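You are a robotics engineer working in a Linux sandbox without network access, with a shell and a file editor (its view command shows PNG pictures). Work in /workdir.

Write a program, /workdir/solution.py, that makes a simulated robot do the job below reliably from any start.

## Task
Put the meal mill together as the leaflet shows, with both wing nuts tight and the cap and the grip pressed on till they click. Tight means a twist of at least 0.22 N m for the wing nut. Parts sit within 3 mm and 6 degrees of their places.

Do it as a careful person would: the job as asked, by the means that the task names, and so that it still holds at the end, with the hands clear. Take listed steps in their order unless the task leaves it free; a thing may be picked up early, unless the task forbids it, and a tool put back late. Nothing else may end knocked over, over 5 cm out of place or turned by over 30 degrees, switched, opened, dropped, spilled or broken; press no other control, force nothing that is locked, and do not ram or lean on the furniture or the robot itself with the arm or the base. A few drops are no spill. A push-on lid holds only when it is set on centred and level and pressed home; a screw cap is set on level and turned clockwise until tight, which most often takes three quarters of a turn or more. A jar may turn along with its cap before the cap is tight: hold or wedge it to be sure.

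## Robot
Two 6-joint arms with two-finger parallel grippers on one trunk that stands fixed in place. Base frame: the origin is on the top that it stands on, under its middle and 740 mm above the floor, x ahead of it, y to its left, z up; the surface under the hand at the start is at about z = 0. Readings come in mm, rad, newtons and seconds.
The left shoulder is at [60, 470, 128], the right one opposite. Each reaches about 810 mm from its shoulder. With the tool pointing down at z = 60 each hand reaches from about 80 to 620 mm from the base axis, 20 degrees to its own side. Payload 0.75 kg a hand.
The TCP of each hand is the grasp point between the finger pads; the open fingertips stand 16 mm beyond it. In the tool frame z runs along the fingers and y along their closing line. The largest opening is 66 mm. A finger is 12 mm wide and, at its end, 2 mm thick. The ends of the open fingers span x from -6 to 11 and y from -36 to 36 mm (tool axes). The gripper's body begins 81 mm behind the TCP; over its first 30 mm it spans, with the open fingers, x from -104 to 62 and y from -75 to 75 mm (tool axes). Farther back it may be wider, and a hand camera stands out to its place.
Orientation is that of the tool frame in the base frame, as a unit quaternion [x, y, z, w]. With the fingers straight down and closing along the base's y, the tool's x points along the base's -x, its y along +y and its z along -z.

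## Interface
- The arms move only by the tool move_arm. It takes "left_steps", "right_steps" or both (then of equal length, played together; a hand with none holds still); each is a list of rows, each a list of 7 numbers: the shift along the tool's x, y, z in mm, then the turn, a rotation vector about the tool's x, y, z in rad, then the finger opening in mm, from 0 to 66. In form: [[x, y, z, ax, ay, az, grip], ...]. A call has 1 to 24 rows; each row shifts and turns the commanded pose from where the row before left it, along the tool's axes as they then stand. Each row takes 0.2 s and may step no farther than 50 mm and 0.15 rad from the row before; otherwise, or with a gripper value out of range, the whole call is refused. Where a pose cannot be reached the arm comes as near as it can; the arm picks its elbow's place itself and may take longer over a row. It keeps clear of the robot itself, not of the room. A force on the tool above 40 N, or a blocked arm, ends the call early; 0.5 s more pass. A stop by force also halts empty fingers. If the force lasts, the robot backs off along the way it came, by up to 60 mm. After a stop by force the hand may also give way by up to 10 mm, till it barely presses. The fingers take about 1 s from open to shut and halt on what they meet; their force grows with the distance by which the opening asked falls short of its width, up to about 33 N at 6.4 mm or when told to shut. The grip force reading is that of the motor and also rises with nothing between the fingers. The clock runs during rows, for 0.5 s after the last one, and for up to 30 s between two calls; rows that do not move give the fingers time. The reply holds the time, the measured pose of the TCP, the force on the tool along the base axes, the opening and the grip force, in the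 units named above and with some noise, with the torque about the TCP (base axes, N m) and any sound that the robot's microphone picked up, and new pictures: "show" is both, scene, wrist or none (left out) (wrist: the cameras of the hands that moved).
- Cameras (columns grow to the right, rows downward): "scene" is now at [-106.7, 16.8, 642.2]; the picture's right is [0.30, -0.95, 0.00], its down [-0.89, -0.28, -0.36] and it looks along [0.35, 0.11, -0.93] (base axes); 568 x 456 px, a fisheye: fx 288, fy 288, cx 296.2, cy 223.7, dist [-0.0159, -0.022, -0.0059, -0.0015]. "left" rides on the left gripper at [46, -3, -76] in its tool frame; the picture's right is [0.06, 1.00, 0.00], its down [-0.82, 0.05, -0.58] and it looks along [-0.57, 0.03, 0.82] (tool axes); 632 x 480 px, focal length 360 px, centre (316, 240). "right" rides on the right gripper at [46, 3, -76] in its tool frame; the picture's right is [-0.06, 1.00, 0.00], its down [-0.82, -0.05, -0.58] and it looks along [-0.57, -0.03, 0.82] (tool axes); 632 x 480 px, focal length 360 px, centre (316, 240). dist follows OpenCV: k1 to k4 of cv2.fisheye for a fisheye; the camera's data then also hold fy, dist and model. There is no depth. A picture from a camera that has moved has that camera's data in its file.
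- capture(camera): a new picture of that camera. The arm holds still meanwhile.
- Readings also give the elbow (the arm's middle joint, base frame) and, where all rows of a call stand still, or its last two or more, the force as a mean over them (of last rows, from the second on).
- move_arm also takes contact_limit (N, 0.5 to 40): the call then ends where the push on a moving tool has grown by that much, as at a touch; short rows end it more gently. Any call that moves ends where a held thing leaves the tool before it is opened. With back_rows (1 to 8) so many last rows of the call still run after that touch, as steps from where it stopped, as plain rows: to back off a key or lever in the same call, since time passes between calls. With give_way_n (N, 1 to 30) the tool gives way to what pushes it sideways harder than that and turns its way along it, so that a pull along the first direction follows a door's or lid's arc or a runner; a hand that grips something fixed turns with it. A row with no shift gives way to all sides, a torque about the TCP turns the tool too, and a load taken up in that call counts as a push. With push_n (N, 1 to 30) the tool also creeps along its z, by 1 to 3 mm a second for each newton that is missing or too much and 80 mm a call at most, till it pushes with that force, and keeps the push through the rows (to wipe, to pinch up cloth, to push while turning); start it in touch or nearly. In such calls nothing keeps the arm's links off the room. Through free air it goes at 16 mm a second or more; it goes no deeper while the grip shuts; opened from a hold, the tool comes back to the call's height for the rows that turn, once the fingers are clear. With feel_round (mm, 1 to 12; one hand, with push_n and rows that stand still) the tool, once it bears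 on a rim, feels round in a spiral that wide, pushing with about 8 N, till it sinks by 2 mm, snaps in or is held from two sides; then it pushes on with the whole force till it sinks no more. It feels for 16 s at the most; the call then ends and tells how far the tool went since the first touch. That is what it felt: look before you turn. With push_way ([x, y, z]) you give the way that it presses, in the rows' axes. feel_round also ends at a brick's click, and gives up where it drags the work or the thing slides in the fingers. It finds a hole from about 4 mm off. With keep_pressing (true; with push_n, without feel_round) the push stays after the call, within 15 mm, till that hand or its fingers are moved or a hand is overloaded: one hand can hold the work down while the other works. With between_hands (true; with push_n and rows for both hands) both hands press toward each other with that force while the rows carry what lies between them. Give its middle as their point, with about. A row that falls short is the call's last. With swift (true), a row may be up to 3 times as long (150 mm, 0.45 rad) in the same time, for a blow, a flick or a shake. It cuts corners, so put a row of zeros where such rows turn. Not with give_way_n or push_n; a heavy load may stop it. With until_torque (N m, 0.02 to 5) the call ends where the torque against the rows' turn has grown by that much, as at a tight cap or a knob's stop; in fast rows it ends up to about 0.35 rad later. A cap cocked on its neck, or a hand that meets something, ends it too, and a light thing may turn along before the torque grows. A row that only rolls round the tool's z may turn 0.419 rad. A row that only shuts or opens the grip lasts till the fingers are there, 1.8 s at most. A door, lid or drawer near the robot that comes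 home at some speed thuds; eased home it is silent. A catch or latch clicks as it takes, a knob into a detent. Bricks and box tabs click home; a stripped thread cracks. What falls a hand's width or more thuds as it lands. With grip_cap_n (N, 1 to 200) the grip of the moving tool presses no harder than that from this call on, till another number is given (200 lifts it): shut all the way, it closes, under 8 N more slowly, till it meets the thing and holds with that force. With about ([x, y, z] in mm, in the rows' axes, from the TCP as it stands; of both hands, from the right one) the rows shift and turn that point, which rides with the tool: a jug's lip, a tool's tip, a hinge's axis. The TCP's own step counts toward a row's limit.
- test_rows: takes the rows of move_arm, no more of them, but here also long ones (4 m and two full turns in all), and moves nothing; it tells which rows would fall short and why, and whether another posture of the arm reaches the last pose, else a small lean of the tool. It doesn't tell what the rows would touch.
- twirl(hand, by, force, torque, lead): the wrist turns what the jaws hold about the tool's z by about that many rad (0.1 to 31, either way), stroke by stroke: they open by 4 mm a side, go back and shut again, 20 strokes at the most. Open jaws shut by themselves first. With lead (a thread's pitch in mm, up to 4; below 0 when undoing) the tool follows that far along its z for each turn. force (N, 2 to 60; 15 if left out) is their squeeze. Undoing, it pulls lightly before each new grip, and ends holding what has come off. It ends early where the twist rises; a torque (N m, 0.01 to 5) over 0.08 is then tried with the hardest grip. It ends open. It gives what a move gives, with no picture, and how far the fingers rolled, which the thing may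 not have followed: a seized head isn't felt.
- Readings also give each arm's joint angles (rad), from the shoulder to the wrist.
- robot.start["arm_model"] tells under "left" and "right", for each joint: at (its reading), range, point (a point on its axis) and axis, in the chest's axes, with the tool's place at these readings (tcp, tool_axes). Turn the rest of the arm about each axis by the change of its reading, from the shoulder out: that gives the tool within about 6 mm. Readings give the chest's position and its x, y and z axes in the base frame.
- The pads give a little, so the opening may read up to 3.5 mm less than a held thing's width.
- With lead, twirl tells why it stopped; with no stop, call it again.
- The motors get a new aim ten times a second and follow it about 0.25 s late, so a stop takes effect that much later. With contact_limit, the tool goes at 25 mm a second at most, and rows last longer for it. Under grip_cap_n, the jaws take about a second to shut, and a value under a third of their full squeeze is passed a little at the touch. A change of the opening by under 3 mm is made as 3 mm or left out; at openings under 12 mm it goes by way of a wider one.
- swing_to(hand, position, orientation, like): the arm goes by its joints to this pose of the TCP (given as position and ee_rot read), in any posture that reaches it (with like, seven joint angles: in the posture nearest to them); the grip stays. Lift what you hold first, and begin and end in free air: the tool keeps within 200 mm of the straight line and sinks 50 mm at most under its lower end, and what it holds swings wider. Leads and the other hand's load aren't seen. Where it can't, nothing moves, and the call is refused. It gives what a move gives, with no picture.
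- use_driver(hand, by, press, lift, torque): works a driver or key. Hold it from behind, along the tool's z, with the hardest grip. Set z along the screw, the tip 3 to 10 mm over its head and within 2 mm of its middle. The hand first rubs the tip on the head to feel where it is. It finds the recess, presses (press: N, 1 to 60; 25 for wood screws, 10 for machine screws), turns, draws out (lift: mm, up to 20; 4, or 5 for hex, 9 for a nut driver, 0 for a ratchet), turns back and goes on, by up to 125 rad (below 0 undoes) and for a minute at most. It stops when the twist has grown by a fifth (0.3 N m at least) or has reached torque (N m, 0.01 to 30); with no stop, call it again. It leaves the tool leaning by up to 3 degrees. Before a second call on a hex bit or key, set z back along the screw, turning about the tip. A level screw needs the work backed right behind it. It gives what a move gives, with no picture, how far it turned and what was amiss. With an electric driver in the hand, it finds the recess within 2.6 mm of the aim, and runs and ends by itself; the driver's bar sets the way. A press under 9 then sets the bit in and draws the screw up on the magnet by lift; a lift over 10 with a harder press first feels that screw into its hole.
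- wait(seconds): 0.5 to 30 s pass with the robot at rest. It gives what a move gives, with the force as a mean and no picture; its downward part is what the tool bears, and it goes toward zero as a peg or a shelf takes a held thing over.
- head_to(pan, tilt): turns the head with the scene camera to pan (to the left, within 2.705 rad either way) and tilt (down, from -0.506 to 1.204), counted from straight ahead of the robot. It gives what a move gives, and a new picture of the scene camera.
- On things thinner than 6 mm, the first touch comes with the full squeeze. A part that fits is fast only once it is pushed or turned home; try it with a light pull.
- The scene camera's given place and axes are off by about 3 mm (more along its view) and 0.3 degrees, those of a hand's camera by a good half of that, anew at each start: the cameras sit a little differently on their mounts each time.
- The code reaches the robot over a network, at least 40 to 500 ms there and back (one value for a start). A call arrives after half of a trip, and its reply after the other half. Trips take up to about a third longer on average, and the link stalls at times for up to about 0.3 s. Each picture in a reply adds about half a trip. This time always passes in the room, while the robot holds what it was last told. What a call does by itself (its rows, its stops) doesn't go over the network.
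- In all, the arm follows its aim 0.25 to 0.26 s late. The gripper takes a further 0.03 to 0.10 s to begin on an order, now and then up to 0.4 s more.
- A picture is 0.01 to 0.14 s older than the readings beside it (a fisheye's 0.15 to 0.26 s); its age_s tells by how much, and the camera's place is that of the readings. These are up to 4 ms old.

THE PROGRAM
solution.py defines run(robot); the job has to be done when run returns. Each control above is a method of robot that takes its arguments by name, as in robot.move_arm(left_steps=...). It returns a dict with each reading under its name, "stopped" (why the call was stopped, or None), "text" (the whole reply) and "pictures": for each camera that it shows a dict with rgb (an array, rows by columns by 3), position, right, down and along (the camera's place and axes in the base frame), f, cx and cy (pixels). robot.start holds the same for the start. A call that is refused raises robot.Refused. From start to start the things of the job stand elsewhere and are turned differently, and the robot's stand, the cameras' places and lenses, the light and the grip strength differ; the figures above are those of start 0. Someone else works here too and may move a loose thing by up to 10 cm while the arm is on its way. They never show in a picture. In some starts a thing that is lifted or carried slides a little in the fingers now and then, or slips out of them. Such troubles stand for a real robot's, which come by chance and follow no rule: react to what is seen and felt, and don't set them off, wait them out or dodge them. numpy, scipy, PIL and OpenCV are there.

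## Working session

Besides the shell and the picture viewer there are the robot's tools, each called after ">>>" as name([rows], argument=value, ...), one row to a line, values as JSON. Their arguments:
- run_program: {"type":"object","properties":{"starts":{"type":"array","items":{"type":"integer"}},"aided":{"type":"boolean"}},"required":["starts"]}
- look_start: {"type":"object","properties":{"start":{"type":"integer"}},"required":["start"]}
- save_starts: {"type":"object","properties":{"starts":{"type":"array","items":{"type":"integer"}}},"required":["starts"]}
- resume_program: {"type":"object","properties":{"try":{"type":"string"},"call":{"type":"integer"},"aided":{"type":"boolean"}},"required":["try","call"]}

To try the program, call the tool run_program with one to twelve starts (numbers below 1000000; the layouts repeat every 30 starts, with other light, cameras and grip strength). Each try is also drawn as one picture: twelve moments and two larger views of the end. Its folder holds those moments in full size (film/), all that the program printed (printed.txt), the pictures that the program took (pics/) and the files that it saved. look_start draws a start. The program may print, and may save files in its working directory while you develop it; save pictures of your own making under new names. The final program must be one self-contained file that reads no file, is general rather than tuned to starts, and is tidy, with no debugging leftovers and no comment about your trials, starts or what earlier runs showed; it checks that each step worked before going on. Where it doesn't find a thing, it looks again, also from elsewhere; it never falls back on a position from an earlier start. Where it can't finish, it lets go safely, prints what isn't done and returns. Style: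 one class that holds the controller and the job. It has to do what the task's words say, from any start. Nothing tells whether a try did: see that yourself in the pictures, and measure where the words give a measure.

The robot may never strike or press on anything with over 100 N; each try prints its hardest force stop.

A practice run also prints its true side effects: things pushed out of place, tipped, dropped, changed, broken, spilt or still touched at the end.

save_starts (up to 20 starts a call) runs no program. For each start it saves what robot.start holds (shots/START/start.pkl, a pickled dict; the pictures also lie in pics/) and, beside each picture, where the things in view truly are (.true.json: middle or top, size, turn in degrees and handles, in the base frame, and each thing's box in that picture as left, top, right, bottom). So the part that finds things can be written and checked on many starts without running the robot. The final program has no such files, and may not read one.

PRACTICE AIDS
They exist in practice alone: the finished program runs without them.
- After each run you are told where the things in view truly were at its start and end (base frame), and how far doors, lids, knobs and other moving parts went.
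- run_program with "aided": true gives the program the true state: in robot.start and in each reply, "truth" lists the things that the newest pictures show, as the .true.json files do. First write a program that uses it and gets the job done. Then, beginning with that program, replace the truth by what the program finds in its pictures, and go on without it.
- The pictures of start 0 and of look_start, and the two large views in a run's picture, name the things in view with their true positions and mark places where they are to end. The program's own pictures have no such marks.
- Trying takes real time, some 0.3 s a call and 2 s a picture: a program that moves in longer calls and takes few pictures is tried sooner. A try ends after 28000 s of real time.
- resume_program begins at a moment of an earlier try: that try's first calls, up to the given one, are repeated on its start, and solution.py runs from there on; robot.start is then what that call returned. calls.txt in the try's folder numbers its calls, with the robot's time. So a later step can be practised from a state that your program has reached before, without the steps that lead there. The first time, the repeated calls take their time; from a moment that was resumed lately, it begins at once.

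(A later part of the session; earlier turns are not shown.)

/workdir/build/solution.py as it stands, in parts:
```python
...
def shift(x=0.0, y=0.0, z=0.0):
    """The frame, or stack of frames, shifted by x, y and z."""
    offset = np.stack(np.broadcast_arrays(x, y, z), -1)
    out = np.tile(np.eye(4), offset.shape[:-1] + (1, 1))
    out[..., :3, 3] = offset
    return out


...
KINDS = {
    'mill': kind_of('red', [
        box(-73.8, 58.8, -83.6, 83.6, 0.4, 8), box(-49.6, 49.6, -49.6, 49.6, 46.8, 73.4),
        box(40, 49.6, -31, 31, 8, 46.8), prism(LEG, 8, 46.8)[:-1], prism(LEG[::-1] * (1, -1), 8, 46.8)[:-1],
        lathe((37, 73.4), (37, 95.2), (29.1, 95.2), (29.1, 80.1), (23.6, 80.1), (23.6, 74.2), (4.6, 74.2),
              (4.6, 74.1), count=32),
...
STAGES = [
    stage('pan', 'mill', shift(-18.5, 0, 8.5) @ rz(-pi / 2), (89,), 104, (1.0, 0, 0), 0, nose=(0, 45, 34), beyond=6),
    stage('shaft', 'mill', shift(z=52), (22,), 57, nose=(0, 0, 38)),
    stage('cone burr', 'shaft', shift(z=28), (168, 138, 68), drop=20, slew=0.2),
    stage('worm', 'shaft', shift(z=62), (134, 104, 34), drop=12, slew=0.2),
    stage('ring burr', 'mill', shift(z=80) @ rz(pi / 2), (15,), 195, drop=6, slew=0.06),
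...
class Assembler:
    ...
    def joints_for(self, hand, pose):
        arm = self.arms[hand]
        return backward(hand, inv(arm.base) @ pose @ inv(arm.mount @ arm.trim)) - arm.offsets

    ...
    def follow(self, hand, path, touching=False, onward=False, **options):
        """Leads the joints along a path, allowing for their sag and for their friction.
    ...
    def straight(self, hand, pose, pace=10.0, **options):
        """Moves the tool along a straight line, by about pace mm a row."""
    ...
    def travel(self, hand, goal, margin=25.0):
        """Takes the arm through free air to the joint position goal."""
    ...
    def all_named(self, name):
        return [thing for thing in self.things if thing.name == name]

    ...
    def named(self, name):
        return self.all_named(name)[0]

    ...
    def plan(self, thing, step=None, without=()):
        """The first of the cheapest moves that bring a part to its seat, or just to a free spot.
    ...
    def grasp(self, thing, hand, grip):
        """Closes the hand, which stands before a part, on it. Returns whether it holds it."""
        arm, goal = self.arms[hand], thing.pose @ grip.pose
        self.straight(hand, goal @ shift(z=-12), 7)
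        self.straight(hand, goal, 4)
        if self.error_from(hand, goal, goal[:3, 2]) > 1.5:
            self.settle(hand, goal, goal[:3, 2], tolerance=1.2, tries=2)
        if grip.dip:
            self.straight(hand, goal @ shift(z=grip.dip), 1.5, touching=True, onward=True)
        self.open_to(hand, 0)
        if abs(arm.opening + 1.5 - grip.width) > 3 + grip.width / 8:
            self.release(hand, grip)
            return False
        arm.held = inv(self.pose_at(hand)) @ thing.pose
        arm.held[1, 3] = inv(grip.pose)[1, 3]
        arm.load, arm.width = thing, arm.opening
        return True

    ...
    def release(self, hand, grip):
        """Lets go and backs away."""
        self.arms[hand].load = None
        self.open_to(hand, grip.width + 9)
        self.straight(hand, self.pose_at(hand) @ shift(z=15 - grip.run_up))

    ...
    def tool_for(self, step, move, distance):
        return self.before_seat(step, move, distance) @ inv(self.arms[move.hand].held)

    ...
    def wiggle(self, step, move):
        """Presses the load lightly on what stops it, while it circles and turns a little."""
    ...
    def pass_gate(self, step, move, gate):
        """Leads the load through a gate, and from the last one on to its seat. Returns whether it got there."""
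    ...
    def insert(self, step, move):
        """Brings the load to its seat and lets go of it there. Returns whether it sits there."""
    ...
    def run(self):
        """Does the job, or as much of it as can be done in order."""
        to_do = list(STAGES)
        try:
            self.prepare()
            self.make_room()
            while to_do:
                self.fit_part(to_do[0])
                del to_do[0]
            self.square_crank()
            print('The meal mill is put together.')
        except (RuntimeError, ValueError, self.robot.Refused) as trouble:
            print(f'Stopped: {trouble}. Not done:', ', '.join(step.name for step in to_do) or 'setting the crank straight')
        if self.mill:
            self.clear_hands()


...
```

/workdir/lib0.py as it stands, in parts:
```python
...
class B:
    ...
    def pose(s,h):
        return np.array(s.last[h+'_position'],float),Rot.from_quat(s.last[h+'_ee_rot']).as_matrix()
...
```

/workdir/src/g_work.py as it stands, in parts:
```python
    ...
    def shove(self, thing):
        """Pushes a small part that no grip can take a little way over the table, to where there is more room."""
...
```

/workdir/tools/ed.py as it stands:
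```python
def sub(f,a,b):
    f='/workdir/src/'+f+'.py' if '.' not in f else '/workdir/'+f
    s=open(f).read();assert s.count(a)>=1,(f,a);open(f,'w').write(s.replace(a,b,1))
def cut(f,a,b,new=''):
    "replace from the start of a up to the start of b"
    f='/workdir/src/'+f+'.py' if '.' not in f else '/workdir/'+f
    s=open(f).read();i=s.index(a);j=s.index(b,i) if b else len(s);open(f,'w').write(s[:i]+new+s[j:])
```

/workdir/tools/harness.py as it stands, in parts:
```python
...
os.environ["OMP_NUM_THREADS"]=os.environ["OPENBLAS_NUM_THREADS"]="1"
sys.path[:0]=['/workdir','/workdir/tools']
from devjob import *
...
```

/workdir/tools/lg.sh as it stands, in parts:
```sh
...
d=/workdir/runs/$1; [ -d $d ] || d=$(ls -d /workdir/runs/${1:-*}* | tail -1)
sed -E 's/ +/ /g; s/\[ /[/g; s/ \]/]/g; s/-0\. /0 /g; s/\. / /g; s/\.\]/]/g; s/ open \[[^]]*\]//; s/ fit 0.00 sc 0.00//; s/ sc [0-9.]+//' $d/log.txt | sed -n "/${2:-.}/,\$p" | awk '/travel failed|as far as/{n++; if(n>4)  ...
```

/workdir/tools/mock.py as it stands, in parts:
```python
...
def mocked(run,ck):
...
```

```bash
cd /workdir; for s in 26 23; do echo "=== $s"; grep -E "TRIAL|plan wing|grip dip|bad width|in hand|grasp d|hold moved|SLIP|SHOVE|ERR|CRASH|move_arm\]|FOUND|NO " runs/035_start$s/log.txt | grep -v pre-grasp | sed 's/  */ /g; s/ sc .*//; s/fit 0.00//' | cut -c1-140; done
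```

```text
=== 26
FOUND bad ['cone burr off 7 tilt 0/0
 plan wing nut left pitch -105 final False moves 1 drop 0 to [104. 236. 8.] 0.6s
 88 in hand d=[-0. 0.6 -1.7] r=[0.5 0. 0.7] fit 0.88
TRIAL 0 tilt 90 roll 18 [222. 274. 8.]
 plan wing nut NONE 0.2s
 plan wing nut NONE 0.2s
 SHOVE wing nut [222. 274. 8.] [181. 274. 8.]
TRIAL 1 tilt 90 roll 18 [183. 289. 8.]
 plan wing nut left pitch 50 final True moves 1 drop 0 to [-0. 0. 0.] 0.2s
 grip dip 7.8
 125 in hand d=[ 2.5 2.3 -0.4] r=[ 3. -2.5 0.5] fit 0.61
 130 hold moved 0.8 d=[-0.2 -0.4 -0.3] r=[ 1.8 -0.7 -0.4] fit 0.60
TRIAL 2 tilt 90 roll 18 [182. 290. 8.]
 plan wing nut left pitch 84 final True moves 1 drop 0 to [-0. 0. 0.] 0.2s
 grip dip 6.0
 [152 move_arm] stopped in row 1 (left hand): the force on the tool passed its limit at 55 N (the readings are from after the stop); the com
 154 in hand d=[ 0.8 -0.3 -1.9] r=[-0.1 -0.3 -0.6] fit 0.91
 160 hold moved 0.5 d=[-0. -0.5 0.2] r=[-0.3 0.6 -0.1] fit 0.83
TRIAL 3 tilt 90 roll 18 [183. 290. 8.]
 plan wing nut left pitch 62 final True moves 1 drop 0 to [-0. 0. 0.] 0.2s
 grip dip 6.8
 184 in hand d=[ 4.2 0.8 -3. ] r=[ 0.3 -0.2 -5.4] fit 0.80
 189 hold moved 0.3 d=[-0.1 0.1 0. ] r=[-0.9 0.5 -0.3] fit 0.77
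TRIAL 4 tilt 90 roll 18 [182. 289. 8.]
 plan wing nut left pitch 50 final True moves 1 drop 0 to [-0. 0. 0.] 0.2s
 grip dip 7.8
 212 in hand d=[ 3.1 2.8 -0.6] r=[ 2. -1.7 0.5] fit 0.75
 217 hold moved 1.0 d=[-0.2 -1. -0.4] r=[-0.7 -0.3 -0.5] fit 0.66
TRIAL 5 tilt 90 roll 18 [180. 291. 8.]
 plan wing nut left pitch 72 final True moves 1 drop 0 to [-0. 0. 0.] 0.2s
 grip dip 6.3
 241 in hand d=[ 1.4 0.3 -2.2] r=[-0.7 0.7 -0.8] fit 0.81
 247 hold moved 1.2 d=[ 1. 0. -0.1] r=[ 0.1 0.7 -0. ] fit 0.96
TRIAL 6 tilt 90 roll 18 [181. 291. 8.]
 plan wing nut left pitch 84 final True moves 1 drop 0 to [-0. 0. 0.] 0.2s
 grip dip 6.0
 [267 move_arm] stopped in row 1 (left hand): the force on the tool passed its limit at 61 N (the readings are from after the stop); the com
 269 in hand d=[ 1.8 -1.9 -2.6] r=[-0.1 -0. -6.5] fit 0.86
 275 hold moved 0.6 d=[-0. -0.5 0.1] r=[ 0.1 0.2 -0.2] fit 0.89
TRIAL 7 tilt 90 roll 18 [182. 292. 8.]
 plan wing nut left pitch 84 final True moves 1 drop 0 to [-0. 0. 0.] 0.2s
 grip dip 6.0
 299 in hand d=[ 0.1 -1.5 -2. ] r=[-0.5 0.1 -1.6] fit 0.82
 304 hold moved 0.9 d=[-0.1 -0.8 0.3] r=[-0.1 0.4 -0. ] fit 0.85
TRIAL 8 tilt 90 roll 18 [183. 293. 8.]
 plan wing nut left pitch -72 final True moves 1 drop 0 to [-0. 0. 0.] 0.2s
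 grip dip 6.3
 [326 move_arm] stopped in row 1 (left hand): the force on the tool passed its limit at 50 N (the readings are from after the stop); the com
 328 in hand d=[ 2.3 1.5 -0.3] r=[ 0.7 0.3 -2. ] fit 0.85
 335 hold moved 1.4 d=[ 1.6 -0.3 -0.6] r=[-0.3 -2.4 -0.9] fit 0.89
TRIAL 9 tilt 90 roll 18 [182. 293. 8.]
 plan wing nut left pitch 62 final True moves 1 drop 0 to [-0. 0. 0.] 0.2s
 grip dip 6.8
 360 in hand d=[ 1.7 1.7 -0.3] r=[ 2. -1.1 -0.5] fit 0.63
 365 hold moved 0.2 d=[ 0.3 0.1 -0.1] r=[ 0.7 -0.6 0.2] fit 0.71
TRIAL 10 tilt 90 roll 18 [182. 293. 8.]
 plan wing nut left pitch 50 final True moves 1 drop 0 to [-0. 0. 0.] 0.2s
 grip dip 7.8
 389 in hand d=[ 2.5 2.3 -0.7] r=[ 0.1 0.1 -0.6] fit 0.74
 394 hold moved 1.6 d=[-0.3 -1.7 -0.6] r=[-1.4 -0.3 -0.5] fit 0.67
TRIAL 11 tilt 90 roll 18 [180. 290. 8.]
 plan wing nut left pitch 72 final True moves 1 drop 0 to [-0. 0. 0.] 0.3s
 grip dip 6.3
 418 in hand d=[ 1. -0.4 -2. ] r=[-0. 0.7 -2. ] fit 0.84
 423 hold moved 1.0 d=[ 1. 0.1 -0.1] r=[ 0.4 0.1 -0.2] fit 0.95
TRIAL 12 tilt 90 roll 18 [180. 290. 8.]
 plan wing nut left pitch 50 final True moves 1 drop 0 to [-0. 0. 0.] 0.2s
 grip dip 7.8
 447 in hand d=[ 2.9 2.3 -0.8] r=[ 0.8 -0.1 -1.4] fit 0.70
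 452 hold moved 1.4 d=[-0.2 -1.7 -0.4] r=[-2.4 -0.1 -0.6] fit 0.77
TRIAL 13 tilt 90 roll 18 [179. 291. 8.]
 plan wing nut left pitch 72 final True moves 1 drop 0 to [-0. 0. 0.] 0.2s
 grip dip 6.3
 476 in hand d=[ 1.4 -0. -1.6] r=[ 0.2 0.6 -2.7] fit 0.72
 [477 move_arm] stopped in row 6 (left hand): the held thing left the tool; the commanded pose is now the measured one 
SLIP
CRASH Traceback (most recent call last):
=== 23
FOUND bad ['spacer off 361 tilt 0/0
 90 in hand d=[-0.2 -0.3 -0.5] r=[-0.3 0.1 0.3] fit 0.77
 plan wing nut left pitch -72 final False moves 1 drop 0 to [229. 180. 8.] 0.7s
 112 in hand d=[-0.1 0.4 -1.1] r=[-1. -0.2 0.4] fit 0.85
TRIAL 0 tilt 90 roll -18 [224. 190. 8.]
 plan wing nut left pitch 72 final True moves 1 drop 0 to [0. 0. 0.] 0.2s
 grip dip 6.3
 139 in hand d=[ 1.9 -0.8 -1.8] r=[0. 0.8 3.2] fit 0.80
 144 hold moved 0.8 d=[ 0.7 -0.1 -0.1] r=[-0. 0.4 0.1] fit 0.83
TRIAL 1 tilt 90 roll -18 [224. 189. 8.]
 plan wing nut left pitch 62 final True moves 1 drop 0 to [0. 0. 0.] 0.2s
 grip dip 6.8
 168 in hand d=[ 0.6 0. -1. ] r=[-0.9 0. 1. ] fit 0.77
 173 hold moved 0.7 d=[ 0.8 0.1 -0.1] r=[ 0.2 -0.7 0.3] fit 0.80
TRIAL 2 tilt 90 roll -18 [225. 188. 8.]
 plan wing nut left pitch 72 final True moves 1 drop 0 to [0. 0. 0.] 0.2s
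 grip dip 6.3
 198 in hand d=[ 1.9 -0.8 -1.3] r=[-1.3 0. 3.4] fit 0.71
 203 hold moved 1.1 d=[ 0.9 -0.3 -0.1] r=[-0.2 0.8 0.1] fit 0.86
TRIAL 3 tilt 90 roll -18 [225. 188. 8.]
 plan wing nut left pitch 72 final True moves 1 drop 0 to [0. 0. 0.] 0.2s
 grip dip 6.3
 227 in hand d=[ 2.6 -2.5 -1.9] r=[0.7 1.2 2.6] fit 0.86
 232 hold moved 0.8 d=[ 0.7 -0.1 -0.1] r=[0.1 0.3 0.2] fit 0.87
TRIAL 4 tilt 90 roll -18 [224. 188. 8.]
 plan wing nut left pitch 62 final True moves 1 drop 0 to [0. 0. 0.] 0.2s
 grip dip 6.8
 256 in hand d=[ 2.4 -3.2 -0.6] r=[-1.5 -0.6 0.8] fit 0.86
 262 hold moved 1.0 d=[ 1.2 0. -0.1] r=[ 0.3 -0.9 0.2] fit 0.90
TRIAL 5 tilt 90 roll -18 [222. 188. 8.]
 plan wing nut left pitch 72 final True moves 1 drop 0 to [0. 0. 0.] 0.2s
 grip dip 6.3
 286 in hand d=[ 2.4 -3.1 -1.2] r=[-0. 0.3 1. ] fit 0.72
 291 hold moved 0.6 d=[ 0.6 -0. -0. ] r=[ 0.3 -0. 0.2] fit 0.76
TRIAL 6 tilt 90 roll -18 [223. 187. 8.]
 plan wing nut left pitch 72 final True moves 1 drop 0 to [0. 0. 0.] 0.2s
 grip dip 6.3
 315 in hand d=[ 1.4 -0.1 -1.4] r=[-0.2 0.7 3. ] fit 0.71
 320 hold moved 1.2 d=[ 1. -0.4 -0.2] r=[-0.4 0.7 0.2] fit 0.86
TRIAL 7 tilt 90 roll -18 [221. 190. 8.]
 plan wing nut left pitch 62 final True moves 1 drop 0 to [0. 0. 0.] 0.2s
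 grip dip 6.8
 345 in hand d=[ 1.8 -1.4 -0.8] r=[-1.4 -0. 1.8] fit 0.83
 350 hold moved 1.0 d=[ 1.1 -0. -0.1] r=[ 0.3 -0.9 0.2] fit 0.91
TRIAL 8 tilt 90 roll -18 [222. 189. 8.]
 plan wing nut left pitch 84 final True moves 1 drop 0 to [0. 0. 0.] 0.2s
 grip dip 6.0
 374 in hand d=[ 1.3 -1.7 -1.2] r=[-0.2 0.2 0.1] fit 0.79
 379 hold moved 0.7 d=[-0.1 -0.6 0.2] r=[0.1 0.2 0.1] fit 0.75
TRIAL 9 tilt 90 roll -18 [220. 187. 8.]
 plan wing nut left pitch 84 final True moves 1 drop 0 to [0. 0. 0.] 0.2s
 grip dip 6.0
 403 in hand d=[ 0.8 -0.3 -1.6] r=[-0.7 -0.2 0.6] fit 0.83
 408 hold moved 0.7 d=[-0. -0.7 0.2] r=[-0.2 -0.1 0.5] fit 0.80
TRIAL 10 tilt 90 roll -18 [218. 188. 8.]
 plan wing nut left pitch 72 final True moves 1 drop 0 to [0. 0. 0.] 0.3s
 grip dip 6.3
 435 in hand d=[ 2.2 -1.8 -1.5] r=[-0.1 0.5 2.3] fit 0.82
 440 hold moved 1.1 d=[ 0.9 -0.1 -0.1] r=[0.4 0.8 0.2] fit 0.84
TRIAL 11 tilt 90 roll -18 [217. 187. 8.]
 plan wing nut left pitch -84 final True moves 1 drop 0 to [0. 0. 0.] 0.2s
 grip dip 6.0
 463 in hand d=[ 1.1 -1.3 0.8] r=[-4.8 -0.4 1.6] fit 0.72
 468 hold moved 1.6 d=[ 1.4 -0.4 -0.9] r=[-0.7 -1. 1.5] fit 0.91
TRIAL 12 tilt 90 roll -18 [217. 186. 8.]
 plan wing nut left pitch 72 final True moves 1 drop 0 to [0. 0. 0.] 0.2s
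 grip dip 6.3
 495 in hand d=[ 1.7 -1.5 -1.2] r=[0.6 0.7 1.9] fit 0.75
 501 hold moved 1.3 d=[ 1.2 -0.1 -0.2] r=[0.6 0.8 0.1] fit 0.80
TRIAL 13 tilt 90 roll -18 [218. 187. 8.]
 plan wing nut left pitch 62 final True moves 1 drop 0 to [0. 0. 0.] 0.2s
 grip dip 6.8
 527 in hand d=[ 1.7 -1.9 -0.8] r=[-2.1 -0.3 1.4] fit 0.85
 532 hold moved 0.7 d=[ 0.6 -0. -0.1] r=[0.3 0.1 0.4] fit 0.84
CRASH Traceback (most recent call last):
```

```bash
cd /workdir; export OMP_NUM_THREADS=1; cat tools/calls.py; ls runs/035_start26 | head -20; grep -E "^ *(14[5-9]|15[0-4]|26[2-9]|32[1-8])[ :.]" runs/035_start26/calls.txt | cut -c1-200; grep -E "FOUND|grasp d" runs/035_start26/log.txt | grep -v pre-grasp | cut -c1-200 | head -20;  grep FOUND runs/035_start23/log.txt
```

```text
"calls.py run first last hand"
from devjob import *
run,a,b,h=sys.argv[1],int(sys.argv[2]),int(sys.argv[3]),sys.argv[4]
np.set_printoptions(suppress=True,linewidth=200)
for c in pickle.load(open(f'/workdir/runs/{run}/calls.pkl','rb')):
    r=c['reply']
    if a<=c['n']<=b and h+'_steps' in c['args']:
        P=reading_pose(r,h);q=backward(h,P)
        print(c['n'],len(c['args'][h+'_steps']),'p',P[:3,3].round(1),'aim-p',(c['aim'][h]-P)[:3,3].round(1),'F',np.round(r[h+'_wrist_force']),'q',q.round(2),'lag',(c['lag'][h]*1e3).round().astype(int),'o',r[h+'_opening'],(r['stopped'] or '')[:0]+('STOP' if r['stopped'] else '')+('FAR' if 'as far as' in r.get('text','') else ''))
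calls.pkl
calls.txt
ck_0.pkl
ck_end.pkl
ck_found.pkl
film
film.png
log.txt
pics
printed.txt
solution.py
v
145 418.3 s move_arm
146 419.6 s move_arm
147 419.8 s capture
148 421.4 s move_arm
149 422.8 s move_arm
150 424.2 s move_arm
151 425.9 s move_arm
152 426.8 s move_arm
153 428.7 s move_arm
154 428.9 s capture
262 753.3 s capture
263 754.9 s move_arm
264 756.2 s move_arm
265 757.6 s move_arm
266 759.3 s move_arm
267 760.2 s move_arm
268 762.1 s move_arm
269 762.4 s capture
321 915.8 s move_arm
322 917.4 s move_arm
323 919.7 s move_arm
324 921.0 s move_arm
325 922.7 s move_arm
326 923.7 s move_arm
327 925.6 s move_arm
328 925.9 s capture
FOUND bad ['cone burr off 7 tilt 0/0 sc 0.74', 'hopper off 8 tilt 0/0 sc 0.59', 'spacer off 8 tilt 0/0 sc 0.73', 'setting ring off 7 tilt 0/0 sc 0.88', 'grip off 10 tilt 87/87 sc 0.75'] missing []
FOUND bad ['spacer off 361 tilt 0/0 sc 0.64', 'cap off 567 tilt 0/0 sc 0.84'] missing []
```

```bash
cd /workdir; export OMP_NUM_THREADS=1 OPENBLAS_NUM_THREADS=1; cat > /tmp/e5.py <<'E'
import sys; sys.path.insert(0,'/workdir/tools')
from ed import *
sub('g_work','''            self.straight(hand, goal @ shift(z=grip.dip), 1.5, touching=True, onward=True)
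''','''            self.straight(hand, goal @ shift(z=grip.dip), 1.5, touching=True, onward=True)
            self.follow(hand, [arm.joints], touching=True)
''')
sub('g_work',"except (RuntimeError, ValueError, self.robot.Refused) as trouble:","except Exception as trouble:")
E
python /tmp/e5.py; echo '{"go_on":1}' > cfg.json; cmp solution.py tools/harness.py; python tools/build.py | tail -15; cd tools; timeout 500 python - <<'E' 2>&1 | tail -30
from mock import *
a,m=mocked('033_start13',10);m.width=36.5
for arm in a.arms.values(): arm.trust=0
nut=[t for t in a.all_named('wing nut') if not t.seated][0]
nut.pose=shift(200,280)@KINDS['wing nut'].rests[2]
mv=a.plan(nut,STAGES[10]);print(mv.grip.dip)
nut.pose=nut.pose@mv.turn
a.travel(mv.hand,a.joints_for(mv.hand,nut.pose@mv.grip.pose@shift(z=-55)));print(a.grasp(nut,mv.hand,mv.grip),a.arms[mv.hand].trust)
a.track=lambda h:None;a.aim_at=lambda *k:True;a.check_hold=lambda h:None;nut.fit=0.9
a.travel(mv.hand,a.joints_for(mv.hand,a.tool_for(STAGES[10],mv,12)))
print(a.pass_gate(STAGES[10],mv,5.5));a.wiggle(STAGES[10],mv,2)
a.release(mv.hand,mv.grip);t=a.named('cap');a.shove(t)
E
```

```text
unused globals ['run']
no such attribute set() never used {'__init__', 'run', 'misfit'}
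BAD CALL line 398 lathe
BAD CALL line 422 lathe
BAD CALL line 426 lathe
BAD CALL line 450 lathe
BAD CALL line 400 lathe
BAD CALL line 402 lathe
unused in aim_at {'miss'}
lines 2502 long [406, 416, 556, 935, 1028, 1381, 1630, 2334, 2496]
  plan wing nut left pitch 62 final True moves 1 drop 0 to [0. 0. 0.] 0.4s
6.795420304134234
     8 grasp                  d=[-3.7  1.3 -6. ] r=[-0.   0.1  0.1] fit 0.00 sc 0.00 open [45.0, 66.0] 
True 445
    14 gate 5/0 short -2.5    d=[ 0.1  0.1 -8. ] r=[-0.  0.  0.] fit 0.90 sc 0.73 open [36.5, 66.0] 
True
  SHOVE cap [ 304. -291.   10.] [ 290. -329.   10.]
```

>>> run_program(starts=[26,11,19,22,23,25,27,29,1,2], aided=true)

```text
start 26: the program ran to its end; ended at 3391 s after 1421 calls; force stops 0; side effects: none; picture: runs/036_start26/film.png
truly, at the start (base frame, mm): meal pan middle [239.0, -185.0, 17.0], turned 67.0 degrees; mill shaft middle [272.0, 227.0, 104.0], turned -73.0 degrees; cone burr middle [467.0, -57.0, 17.0], turned -4.0 degrees; ring burr middle [210.0, -54.0, 14.0], turned 11.0 degrees; feed worm middle [40.0, -274.0, 16.0], turned -99.0 degrees; hopper middle [410.0, 229.0, 33.0], turned 88.0 degrees; spacer middle [145.0, 100.0, 10.0], turned -18.0 degrees; spacer middle [191.0, 449.0, 10.0], turned 63.0 degrees; bridge middle [500.0, -195.0, 17.0], turned -101.0 degrees; bush middle [237.0, 70.0, 11.0], turned -112.0 degrees; setting ring middle [459.0, -402.0, 7.0], turned -59.0 degrees; crank middle [363.0, -178.0, 23.0], turned 65.0 degrees; wing nut middle [227.0, 270.0, 8.0], turned 176.0 degrees; wing nut middle [149.0, 370.0, 8.0], turned 109.0 degrees; crank grip middle [426.0, 404.0, 15.0], turned 69.0 degrees; shaft cap middle [235.0, -316.0, 10.0], turned -21.0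 degrees
truly, at the end (base frame, mm): meal pan middle [321.0, 22.0, 25.0], turned -90.0 degrees; mill shaft middle [341.0, 20.0, 150.0], turned 179.0 degrees; ring burr middle [340.0, 20.0, 94.0], turned -90.0 degrees; feed worm middle [341.0, 20.0, 130.0], turned 89.0 degrees; hopper middle [339.0, 19.0, 132.0], turned -90.0 degrees; spacer middle [340.0, -54.0, 175.0], turned -119.0 degrees; bridge middle [341.0, 20.0, 190.0], turned -90.0 degrees; bush middle [341.0, 20.0, 196.0], turned 158.0 degrees; setting ring middle [341.0, 19.0, 214.0], turned 144.0 degrees; crank middle [340.0, -37.0, 238.0], turned -92.0 degrees; wing nut middle [340.0, 94.0, 205.0], turned -102.0 degrees; wing nut middle [340.0, -54.0, 205.0], turned 17.0 degrees; crank grip middle [339.0, -95.0, 254.0], turned 113.0 degrees; shaft cap middle [341.0, 19.0, 247.0], turned 144.0 degrees; peg board middle [252.0, 364.0, 10.0], turned -84.0 degrees; shaft block middle [280.0, 200.0, 13.0], turned -73.0 degrees
the cone burr has slipped out of the left hand
the cone burr has slipped out of the right hand
the wing nut has slipped out of the right hand

start 11: the program ran to its end; ended at 3060 s after 1323 calls; force stops 1, the hardest at 48 N; side effects: none; picture: runs/036_start11/film.png
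truly, at the start (base frame, mm): meal pan middle [195.0, -156.0, 17.0], turned 5.0 degrees; mill shaft middle [254.0, 182.0, 104.0], turned -99.0 degrees; cone burr middle [77.0, -217.0, 17.0], turned -111.0 degrees; ring burr middle [277.0, -428.0, 14.0], turned 165.0 degrees; feed worm middle [196.0, -23.0, 16.0], turned -75.0 degrees; hopper middle [577.0, -52.0, 33.0], turned 10.0 degrees; spacer middle [132.0, 204.0, 10.0], turned 4.0 degrees; spacer middle [241.0, 31.0, 10.0], turned 49.0 degrees; bridge middle [393.0, -228.0, 17.0], turned -103.0 degrees; bush middle [168.0, 325.0, 11.0], turned 91.0 degrees; setting ring middle [242.0, -257.0, 7.0], turned 2.0 degrees; crank middle [540.0, -241.0, 23.0], turned -123.0 degrees; wing nut middle [194.0, 415.0, 8.0], turned 137.0 degrees; wing nut middle [453.0, 376.0, 8.0], turned 109.0 degrees; crank grip middle [375.0, 273.0, 15.0], turned 132.0 degrees; shaft cap middle [325.0, -360.0, 10.0], turned -4.0 degrees
truly, at the end (base frame, mm): meal pan middle [321.0, -30.0, 25.0], turned -90.0 degrees; mill shaft middle [340.0, -30.0, 150.0], turned 179.0 degrees; ring burr middle [340.0, -30.0, 94.0], turned 91.0 degrees; feed worm middle [340.0, -30.0, 130.0], turned 178.0 degrees; hopper middle [340.0, -30.0, 132.0], turned -90.0 degrees; spacer middle [340.0, -103.0, 175.0], turned -51.0 degrees; spacer middle [340.0, 45.0, 175.0], turned 21.0 degrees; bridge middle [341.0, -30.0, 190.0], turned -90.0 degrees; bush middle [340.0, -30.0, 196.0], turned -67.0 degrees; setting ring middle [340.0, -31.0, 214.0], turned 60.0 degrees; crank middle [340.0, -87.0, 238.0], turned -91.0 degrees; wing nut middle [340.0, -104.0, 205.0], turned 20.0 degrees; wing nut middle [340.0, 44.0, 205.0], turned -10.0 degrees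; crank grip middle [339.0, -145.0, 254.0], turned 118.0 degrees; shaft cap middle [341.0, -31.0, 247.0], turned -31.0 degrees; peg board middle [255.0, 300.0, 10.0], turned -90.0 degrees
the worm has slipped out of the right hand

start 19: the program ran to its end; ended at 3652 s after 1528 calls; force stops 0; side effects: none; picture: runs/036_start19/film.png
truly, at the start (base frame, mm): meal pan middle [215.0, -222.0, 17.0], turned -179.0 degrees; mill shaft middle [165.0, -8.0, 104.0], turned -83.0 degrees; cone burr middle [216.0, -467.0, 17.0], turned -167.0 degrees; ring burr middle [311.0, -400.0, 14.0], turned -111.0 degrees; feed worm middle [393.0, -243.0, 16.0], turned 101.0 degrees; hopper middle [382.0, 68.0, 33.0], turned 92.0 degrees; spacer middle [112.0, 202.0, 10.0], turned -132.0 degrees; bridge middle [521.0, -257.0, 17.0], turned -102.0 degrees; bush middle [420.0, -101.0, 11.0], turned 127.0 degrees; setting ring middle [514.0, -385.0, 7.0], turned 110.0 degrees; crank middle [310.0, -543.0, 23.0], turned -58.0 degrees; wing nut middle [124.0, 277.0, 8.0], turned -79.0 degrees; wing nut middle [352.0, 268.0, 8.0], turned -112.0 degrees; crank grip middle [450.0, 207.0, 15.0], turned 11.0 degrees; shaft cap middle [204.0, -323.0, 10.0], turned 52.0 degrees; bridge rest middle [521.0, -257.0, 6.0], turned -102.0 degrees
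truly, at the end (base frame, mm): meal pan middle [321.0, -130.0, 25.0], turned -90.0 degrees; mill shaft middle [340.0, -131.0, 150.0], turned 90.0 degrees; ring burr middle [341.0, -130.0, 94.0], turned -90.0 degrees; feed worm middle [340.0, -131.0, 130.0], turned 0.0 degrees; hopper middle [340.0, -130.0, 132.0], turned 90.0 degrees; bridge middle [341.0, -130.0, 190.0], turned -90.0 degrees; bush middle [340.0, -131.0, 196.0], turned -13.0 degrees; setting ring middle [340.0, -131.0, 214.0], turned 55.0 degrees; crank middle [340.0, -188.0, 238.0], turned -90.0 degrees; wing nut middle [340.0, -56.0, 205.0], turned -7.0 degrees; wing nut middle [340.0, -204.0, 205.0], turned -10.0 degrees; crank grip middle [341.0, -245.0, 254.0], turned -5.0 degrees; shaft cap middle [340.0, -132.0, 247.0], turned 82.0 degrees; peg board middle [172.0, 195.0, 10.0], turned -98.0 degrees

start 22: the program ran to its end; ended at 2691 s after 1201 calls; force stops 0; side effects: none; picture: runs/036_start22/film.png
truly, at the start (base frame, mm): meal pan middle [293.0, -60.0, 17.0], turned 4.0 degrees; mill shaft middle [169.0, 331.0, 104.0], turned -81.0 degrees; cone burr middle [216.0, 76.0, 17.0], turned 91.0 degrees; ring burr middle [202.0, -183.0, 14.0], turned -62.0 degrees; feed worm middle [317.0, 48.0, 16.0], turned 63.0 degrees; hopper middle [578.0, 156.0, 33.0], turned -98.0 degrees; spacer middle [453.0, 565.0, 10.0], turned 54.0 degrees; spacer middle [310.0, 423.0, 10.0], turned -125.0 degrees; bridge middle [474.0, -59.0, 17.0], turned -82.0 degrees; bush middle [226.0, 285.0, 11.0], turned 159.0 degrees; setting ring middle [126.0, 100.0, 7.0], turned -106.0 degrees; crank middle [407.0, 355.0, 23.0], turned 47.0 degrees; wing nut middle [304.0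, 590.0, 8.0], turned -134.0 degrees; wing nut middle [390.0, 450.0, 8.0], turned 83.0 degrees; crank grip middle [108.0, 608.0, 15.0], turned -164.0 degrees; peg board middle [255.0, 500.0, 10.0], turned -90.0 degrees
truly, at the end (base frame, mm): meal pan middle [321.0, 169.0, 25.0], turned -90.0 degrees; ring burr middle [341.0, 170.0, 94.0], turned 91.0 degrees; feed worm middle [340.0, 169.0, 130.0], turned 88.0 degrees; hopper middle [341.0, 171.0, 132.0], turned -90.0 degrees; bridge middle [341.0, 169.0, 190.0], turned -90.0 degrees; setting ring middle [340.0, 168.0, 214.0], turned -67.0 degrees; crank middle [340.0, 112.0, 238.0], turned -90.0 degrees; wing nut middle [340.0, 244.0, 205.0], turned -2.0 degrees; wing nut middle [340.0, 96.0, 205.0], turned 14.0 degrees; crank grip middle [340.0, 54.0, 254.0], turned 72.0 degrees; shaft cap middle [341.0, 168.0, 247.0], turned 100.0 degrees; peg board middle [255.0, 500.0, 10.0], turned -90.0 degrees; shaft block middle [173.0, 303.0, 13.0], turned -81.0 degrees; leaflet middle [599.0, 530.0, 133.0], turned -88.0 degrees

start 23: the program ran to its end; ended at 3146 s after 1297 calls; force stops 0; side effects: none; picture: runs/036_start23/film.png
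truly, at the start (base frame, mm): meal pan middle [310.0, -218.0, 17.0], turned -82.0 degrees; mill shaft middle [309.0, 194.0, 104.0], turned -113.0 degrees; cone burr middle [200.0, 48.0, 17.0], turned -118.0 degrees; ring burr middle [141.0, -43.0, 14.0], turned 148.0 degrees; feed worm middle [353.0, -394.0, 16.0], turned -97.0 degrees; hopper middle [538.0, -38.0, 33.0], turned -2.0 degrees; spacer middle [270.0, 71.0, 10.0], turned 51.0 degrees; spacer middle [386.0, 413.0, 10.0], turned -167.0 degrees; bridge middle [441.0, -292.0, 17.0], turned -64.0 degrees; bush middle [157.0, 297.0, 11.0], turned 122.0 degrees; setting ring middle [191.0, -209.0, 7.0], turned -144.0 degrees; crank middle [179.0, -338.0, 23.0], turned 157.0 degrees; wing nut middle [450.0, 115.0, 8.0], turned 77.0 degrees; wing nut middle [382.0, 253.0, 8.0], turned -86.0 degrees; crank grip middle [222.0, 414.0, 15.0], turned -144.0 degrees; shaft cap middle [503.0, -145.0, 10.0], turned -105.0 degrees
truly, at the end (base frame, mm): meal pan middle [322.0, -29.0, 25.0], turned -90.0 degrees; mill shaft middle [340.0, -31.0, 150.0], turned -180.0 degrees; ring burr middle [340.0, -30.0, 94.0], turned 91.0 degrees; feed worm middle [340.0, -31.0, 130.0], turned 178.0 degrees; hopper middle [340.0, -31.0, 132.0], turned -90.0 degrees; spacer middle [341.0, 44.0, 175.0], turned 20.0 degrees; spacer middle [340.0, -104.0, 175.0], turned 91.0 degrees; bridge middle [341.0, -30.0, 190.0], turned 90.0 degrees; bush middle [340.0, -31.0, 196.0], turned -24.0 degrees; setting ring middle [340.0, -32.0, 214.0], turned 57.0 degrees; crank middle [341.0, -88.0, 238.0], turned -90.0 degrees; wing nut middle [340.0, -104.0, 205.0], turned 39.0 degrees; wing nut middle [340.0, 44.0, 205.0], turned -34.0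 degrees; crank grip middle [341.0, -146.0, 254.0], turned 119.0 degrees; shaft cap middle [340.0, -33.0, 247.0], turned -105.0 degrees; peg board middle [255.0, 300.0, 10.0], turned -90.0 degrees

start 25: the program ran to its end; ended at 3892 s after 1582 calls; force stops 0; side effects: none; picture: runs/036_start25/film.png
truly, at the start (base frame, mm): meal pan middle [305.0, -429.0, 17.0], turned 23.0 degrees; mill shaft middle [190.0, 210.0, 104.0], turned -108.0 degrees; cone burr middle [122.0, 8.0, 17.0], turned 84.0 degrees; ring burr middle [121.0, -209.0, 14.0], turned -161.0 degrees; feed worm middle [233.0, -265.0, 16.0], turned -137.0 degrees; hopper middle [372.0, 227.0, 33.0], turned 92.0 degrees; spacer middle [241.0, 436.0, 10.0], turned 106.0 degrees; spacer middle [278.0, 470.0, 10.0], turned -35.0 degrees; bridge middle [439.0, -229.0, 17.0], turned -113.0 degrees; bush middle [85.0, 283.0, 11.0], turned 173.0 degrees; setting ring middle [36.0, -233.0, 7.0], turned 37.0 degrees; crank middle [263.0, -171.0, 23.0], turned -38.0 degrees; wing nut middle [179.0, 86.0, 8.0], turned -16.0 degrees; wing nut middle [89.0, 85.0, 8.0], turned 38.0 degrees; crank grip middle [393.0, 386.0, 15.0], turned -124.0 degrees; shaft cap middle [450.0, -16.0, 10.0], turned -50.0 degrees
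truly, at the end (base frame, mm): meal pan middle [271.0, 20.0, 25.0], turned -90.0 degrees; cone burr middle [290.0, 20.0, 97.0], turned -1.0 degrees; ring burr middle [290.0, 20.0, 94.0], turned -91.0 degrees; feed worm middle [290.0, 20.0, 130.0], turned 90.0 degrees; hopper middle [289.0, 20.0, 132.0], turned -90.0 degrees; bridge middle [291.0, 20.0, 190.0], turned 90.0 degrees; setting ring middle [290.0, 19.0, 214.0], turned 105.0 degrees; crank middle [289.0, -37.0, 238.0], turned -91.0 degrees; wing nut middle [290.0, 94.0, 206.0], turned 40.0 degrees; wing nut middle [290.0, -54.0, 205.0], turned 40.0 degrees; crank grip middle [288.0, -95.0, 254.0], turned 89.0 degrees; shaft cap middle [289.0, 18.0, 247.0], turned 18.0 degrees; peg board middle [205.0, 350.0, 10.0], turned -90.0 degrees; maize tin middle [560.0, -450.0, 88.0], turned -102.0 degrees; leaflet middle [563.0, 375.0, 133.0], turned -89.0 degrees; shaft block middle [179.0, 182.0, 13.0], turned -107.0 degrees
the wing nut has slipped out of the left hand

start 27: the program ran to its end; ended at 3372 s after 1500 calls; force stops 0; side effects: none; picture: runs/036_start27/film.png
truly, at the start (base frame, mm): meal pan middle [320.0, -343.0, 17.0], turned 80.0 degrees; mill shaft middle [243.0, 257.0, 104.0], turned -87.0 degrees; cone burr middle [223.0, -78.0, 17.0], turned 174.0 degrees; ring burr middle [192.0, -330.0, 14.0], turned 33.0 degrees; feed worm middle [226.0, -227.0, 16.0], turned 35.0 degrees; hopper middle [401.0, 223.0, 33.0], turned -88.0 degrees; spacer middle [208.0, 373.0, 8.0], turned -97.0 degrees; spacer middle [191.0, 129.0, 10.0], turned -100.0 degrees; bridge middle [443.0, -117.0, 17.0], turned -103.0 degrees; bush middle [142.0, 211.0, 11.0], turned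 -117.0 degrees; setting ring middle [563.0, -268.0, 7.0], turned -106.0 degrees; crank middle [506.0, 49.0, 23.0], turned -2.0 degrees; wing nut middle [441.0, 356.0, 8.0], turned 146.0 degrees; wing nut middle [396.0, 438.0, 8.0], turned -176.0 degrees; crank grip middle [69.0, 298.0, 15.0], turned 126.0 degrees; shaft cap middle [253.0, -170.0, 10.0], turned 163.0 degrees
truly, at the end (base frame, mm): meal pan middle [321.0, 21.0, 25.0], turned -90.0 degrees; mill shaft middle [339.0, 20.0, 150.0], turned -91.0 degrees; ring burr middle [340.0, 20.0, 94.0], turned 88.0 degrees; feed worm middle [339.0, 20.0, 130.0], turned -90.0 degrees; hopper middle [340.0, 21.0, 132.0], turned -90.0 degrees; spacer middle [340.0, -53.0, 175.0], turned -37.0 degrees; bridge middle [340.0, 21.0, 190.0], turned -90.0 degrees; bush middle [339.0, 20.0, 196.0], turned 113.0 degrees; setting ring middle [339.0, 20.0, 214.0], turned -143.0 degrees; crank middle [339.0, -36.0, 239.0], turned -91.0 degrees; wing nut middle [340.0, -54.0, 205.0], turned 3.0 degrees; wing nut middle [340.0, 94.0, 205.0], turned -36.0 degrees; crank grip middle [339.0, -94.0, 255.0], turned 115.0 degrees; shaft cap middle [339.0, 19.0, 247.0], turned -175.0 degrees; peg board middle [286.0, 392.0, 10.0], turned -90.0 degrees; shaft block middle [244.0, 228.0, 13.0], turned -87.0 degrees
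the cone burr has slipped out of the right hand

start 29: the program ran to its end; ended at 1154 s after 405 calls; force stops 0; side effects: none; picture: runs/036_start29/film.png
truly, at the start (base frame, mm): meal pan middle [186.0, -215.0, 17.0], turned -106.0 degrees; mill shaft middle [153.0, 134.0, 104.0], turned -117.0 degrees; cone burr middle [126.0, -88.0, 17.0], turned 116.0 degrees; ring burr middle [259.0, -470.0, 14.0], turned -52.0 degrees; feed worm middle [-6.0, -341.0, 16.0], turned -34.0 degrees; hopper middle [473.0, -48.0, 33.0], turned 62.0 degrees; spacer middle [337.0, 124.0, 10.0], turned 173.0 degrees; spacer middle [273.0, 275.0, 10.0], turned -43.0 degrees; bridge middle [415.0, -276.0, 17.0], turned -91.0 degrees; bush middle [98.0, 277.0, 11.0], turned -126.0 degrees; setting ring middle [302.0, -239.0, 7.0], turned -73.0 degrees; crank middle [347.0, -353.0, 23.0], turned 82.0 degrees; wing nut middle [405.0, 110.0, 8.0], turned -11.0 degrees; wing nut middle [412.0, 311.0, 8.0], turned -119.0 degrees; crank grip middle [385.0, 255.0, 15.0], turned -178.0 degrees; shaft cap middle [488.0, -302.0, 10.0], turned -131.0 degrees
truly, at the end (base frame, mm): 
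the cone burr has slipped out of the right hand

start 1: the program ran to its end; ended at 4431 s after 1670 calls; force stops 0; side effects: none; picture: runs/036_start1/film.png
truly, at the start (base frame, mm): meal pan middle [342.0, -71.0, 17.0], turned -130.0 degrees; mill shaft middle [283.0, 270.0, 104.0], turned -93.0 degrees; cone burr middle [222.0, -114.0, 17.0], turned -14.0 degrees; ring burr middle [179.0, -284.0, 14.0], turned 22.0 degrees; feed worm middle [82.0, -4.0, 16.0], turned 54.0 degrees; hopper middle [395.0, 290.0, 33.0], turned -90.0 degrees; spacer middle [170.0, 330.0, 10.0], turned -174.0 degrees; bridge middle [486.0, -116.0, 17.0], turned -107.0 degrees; bush middle [229.0, 495.0, 11.0], turned 125.0 degrees; setting ring middle [267.0, -203.0, 7.0], turned 20.0 degrees; crank middle [517.0, 127.0, 23.0], turned 13.0 degrees; wing nut middle [425.0, 453.0, 8.0], turned 120.0 degrees; wing nut middle [203.0, 157.0, 8.0], turned 18.0 degrees; crank grip middle [245.0, 544.0, 15.0], turned 21.0 degrees; shaft cap middle [183.0, 83.0, 10.0], turned 90.0 degrees; peg board middle [255.0, 400.0, 10.0], turned -90.0 degrees
truly, at the end (base frame, mm): meal pan middle [321.0, 69.0, 25.0], turned -90.0 degrees; mill shaft middle [341.0, 70.0, 150.0], turned -1.0 degrees; ring burr middle [340.0, 70.0, 94.0], turned -89.0 degrees; feed worm middle [341.0, 70.0, 130.0], turned 177.0 degrees; hopper middle [341.0, 70.0, 132.0], turned 90.0 degrees; spacer middle [340.0, -4.0, 175.0], turned 117.0 degrees; bridge middle [341.0, 71.0, 190.0], turned -90.0 degrees; bush middle [342.0, 70.0, 196.0], turned -113.0 degrees; setting ring middle [342.0, 70.0, 214.0], turned -23.0 degrees; crank middle [341.0, 13.0, 238.0], turned -91.0 degrees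; wing nut middle [340.0, 144.0, 205.0], turned 92.0 degrees; wing nut middle [340.0, -4.0, 205.0], turned -2.0 degrees; crank grip middle [340.0, -44.0, 254.0], turned 173.0 degrees; shaft cap middle [342.0, 69.0, 247.0], turned -163.0 degrees; peg board middle [255.0, 400.0, 10.0], turned -90.0 degrees; shaft block middle [281.0, 242.0, 13.0], turned -92.0 degrees

start 2: the program ran to its end; ended at 3231 s after 1508 calls; force stops 0; side effects: none; picture: runs/036_start2/film.png
truly, at the start (base frame, mm): meal pan middle [374.0, -295.0, 17.0], turned 5.0 degrees; mill shaft middle [153.0, 100.0, 104.0], turned -91.0 degrees; cone burr middle [289.0, -160.0, 17.0], turned 64.0 degrees; ring burr middle [281.0, -493.0, 14.0], turned -116.0 degrees; feed worm middle [178.0, -109.0, 16.0], turned -47.0 degrees; hopper middle [381.0, 141.0, 33.0], turned 96.0 degrees; spacer middle [156.0, 371.0, 10.0], turned 125.0 degrees; spacer middle [148.0, -46.0, 10.0], turned 133.0 degrees; bridge middle [460.0, -250.0, 17.0], turned -90.0 degrees; bush middle [483.0, 75.0, 11.0], turned 11.0 degrees; setting ring middle [526.0, -74.0, 7.0], turned 142.0 degrees; crank middle [520.0, -275.0, 23.0], turned 87.0 degrees; wing nut middle [243.0, -10.0, 8.0], turned 158.0 degrees; wing nut middle [446.0, 353.0, 8.0], turned 113.0 degrees; crank grip middle [375.0, 278.0, 15.0], turned 19.0 degrees; shaft cap middle [279.0, -353.0, 10.0], turned 19.0 degrees
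truly, at the end (base frame, mm): meal pan middle [322.0, -29.0, 25.0], turned -90.0 degrees; ring burr middle [339.0, -30.0, 94.0], turned 88.0 degrees; feed worm middle [340.0, -31.0, 130.0], turned 176.0 degrees; hopper middle [339.0, -30.0, 132.0], turned 90.0 degrees; bridge middle [341.0, -31.0, 190.0], turned -90.0 degrees; bush middle [340.0, -32.0, 196.0], turned -158.0 degrees; setting ring middle [340.0, -32.0, 214.0], turned 151.0 degrees; crank middle [339.0, -89.0, 238.0], turned -91.0 degrees; wing nut middle [340.0, -104.0, 205.0], turned 15.0 degrees; wing nut middle [340.0, 44.0, 205.0], turned -22.0 degrees; crank grip middle [338.0, -146.0, 253.0], turned 119.0 degrees; shaft cap middle [340.0, -33.0, 247.0], turned 127.0 degrees; peg board middle [255.0, 300.0, 10.0], turned -90.0 degrees; bridge rest middle [460.0, -250.0, 6.0], turned -90.0 degrees; maize tin middle [610.0, -500.0, 88.0], turned -102.0 degrees; leaflet middle [602.0, 315.0, 133.0], turned -89.0 degrees
```

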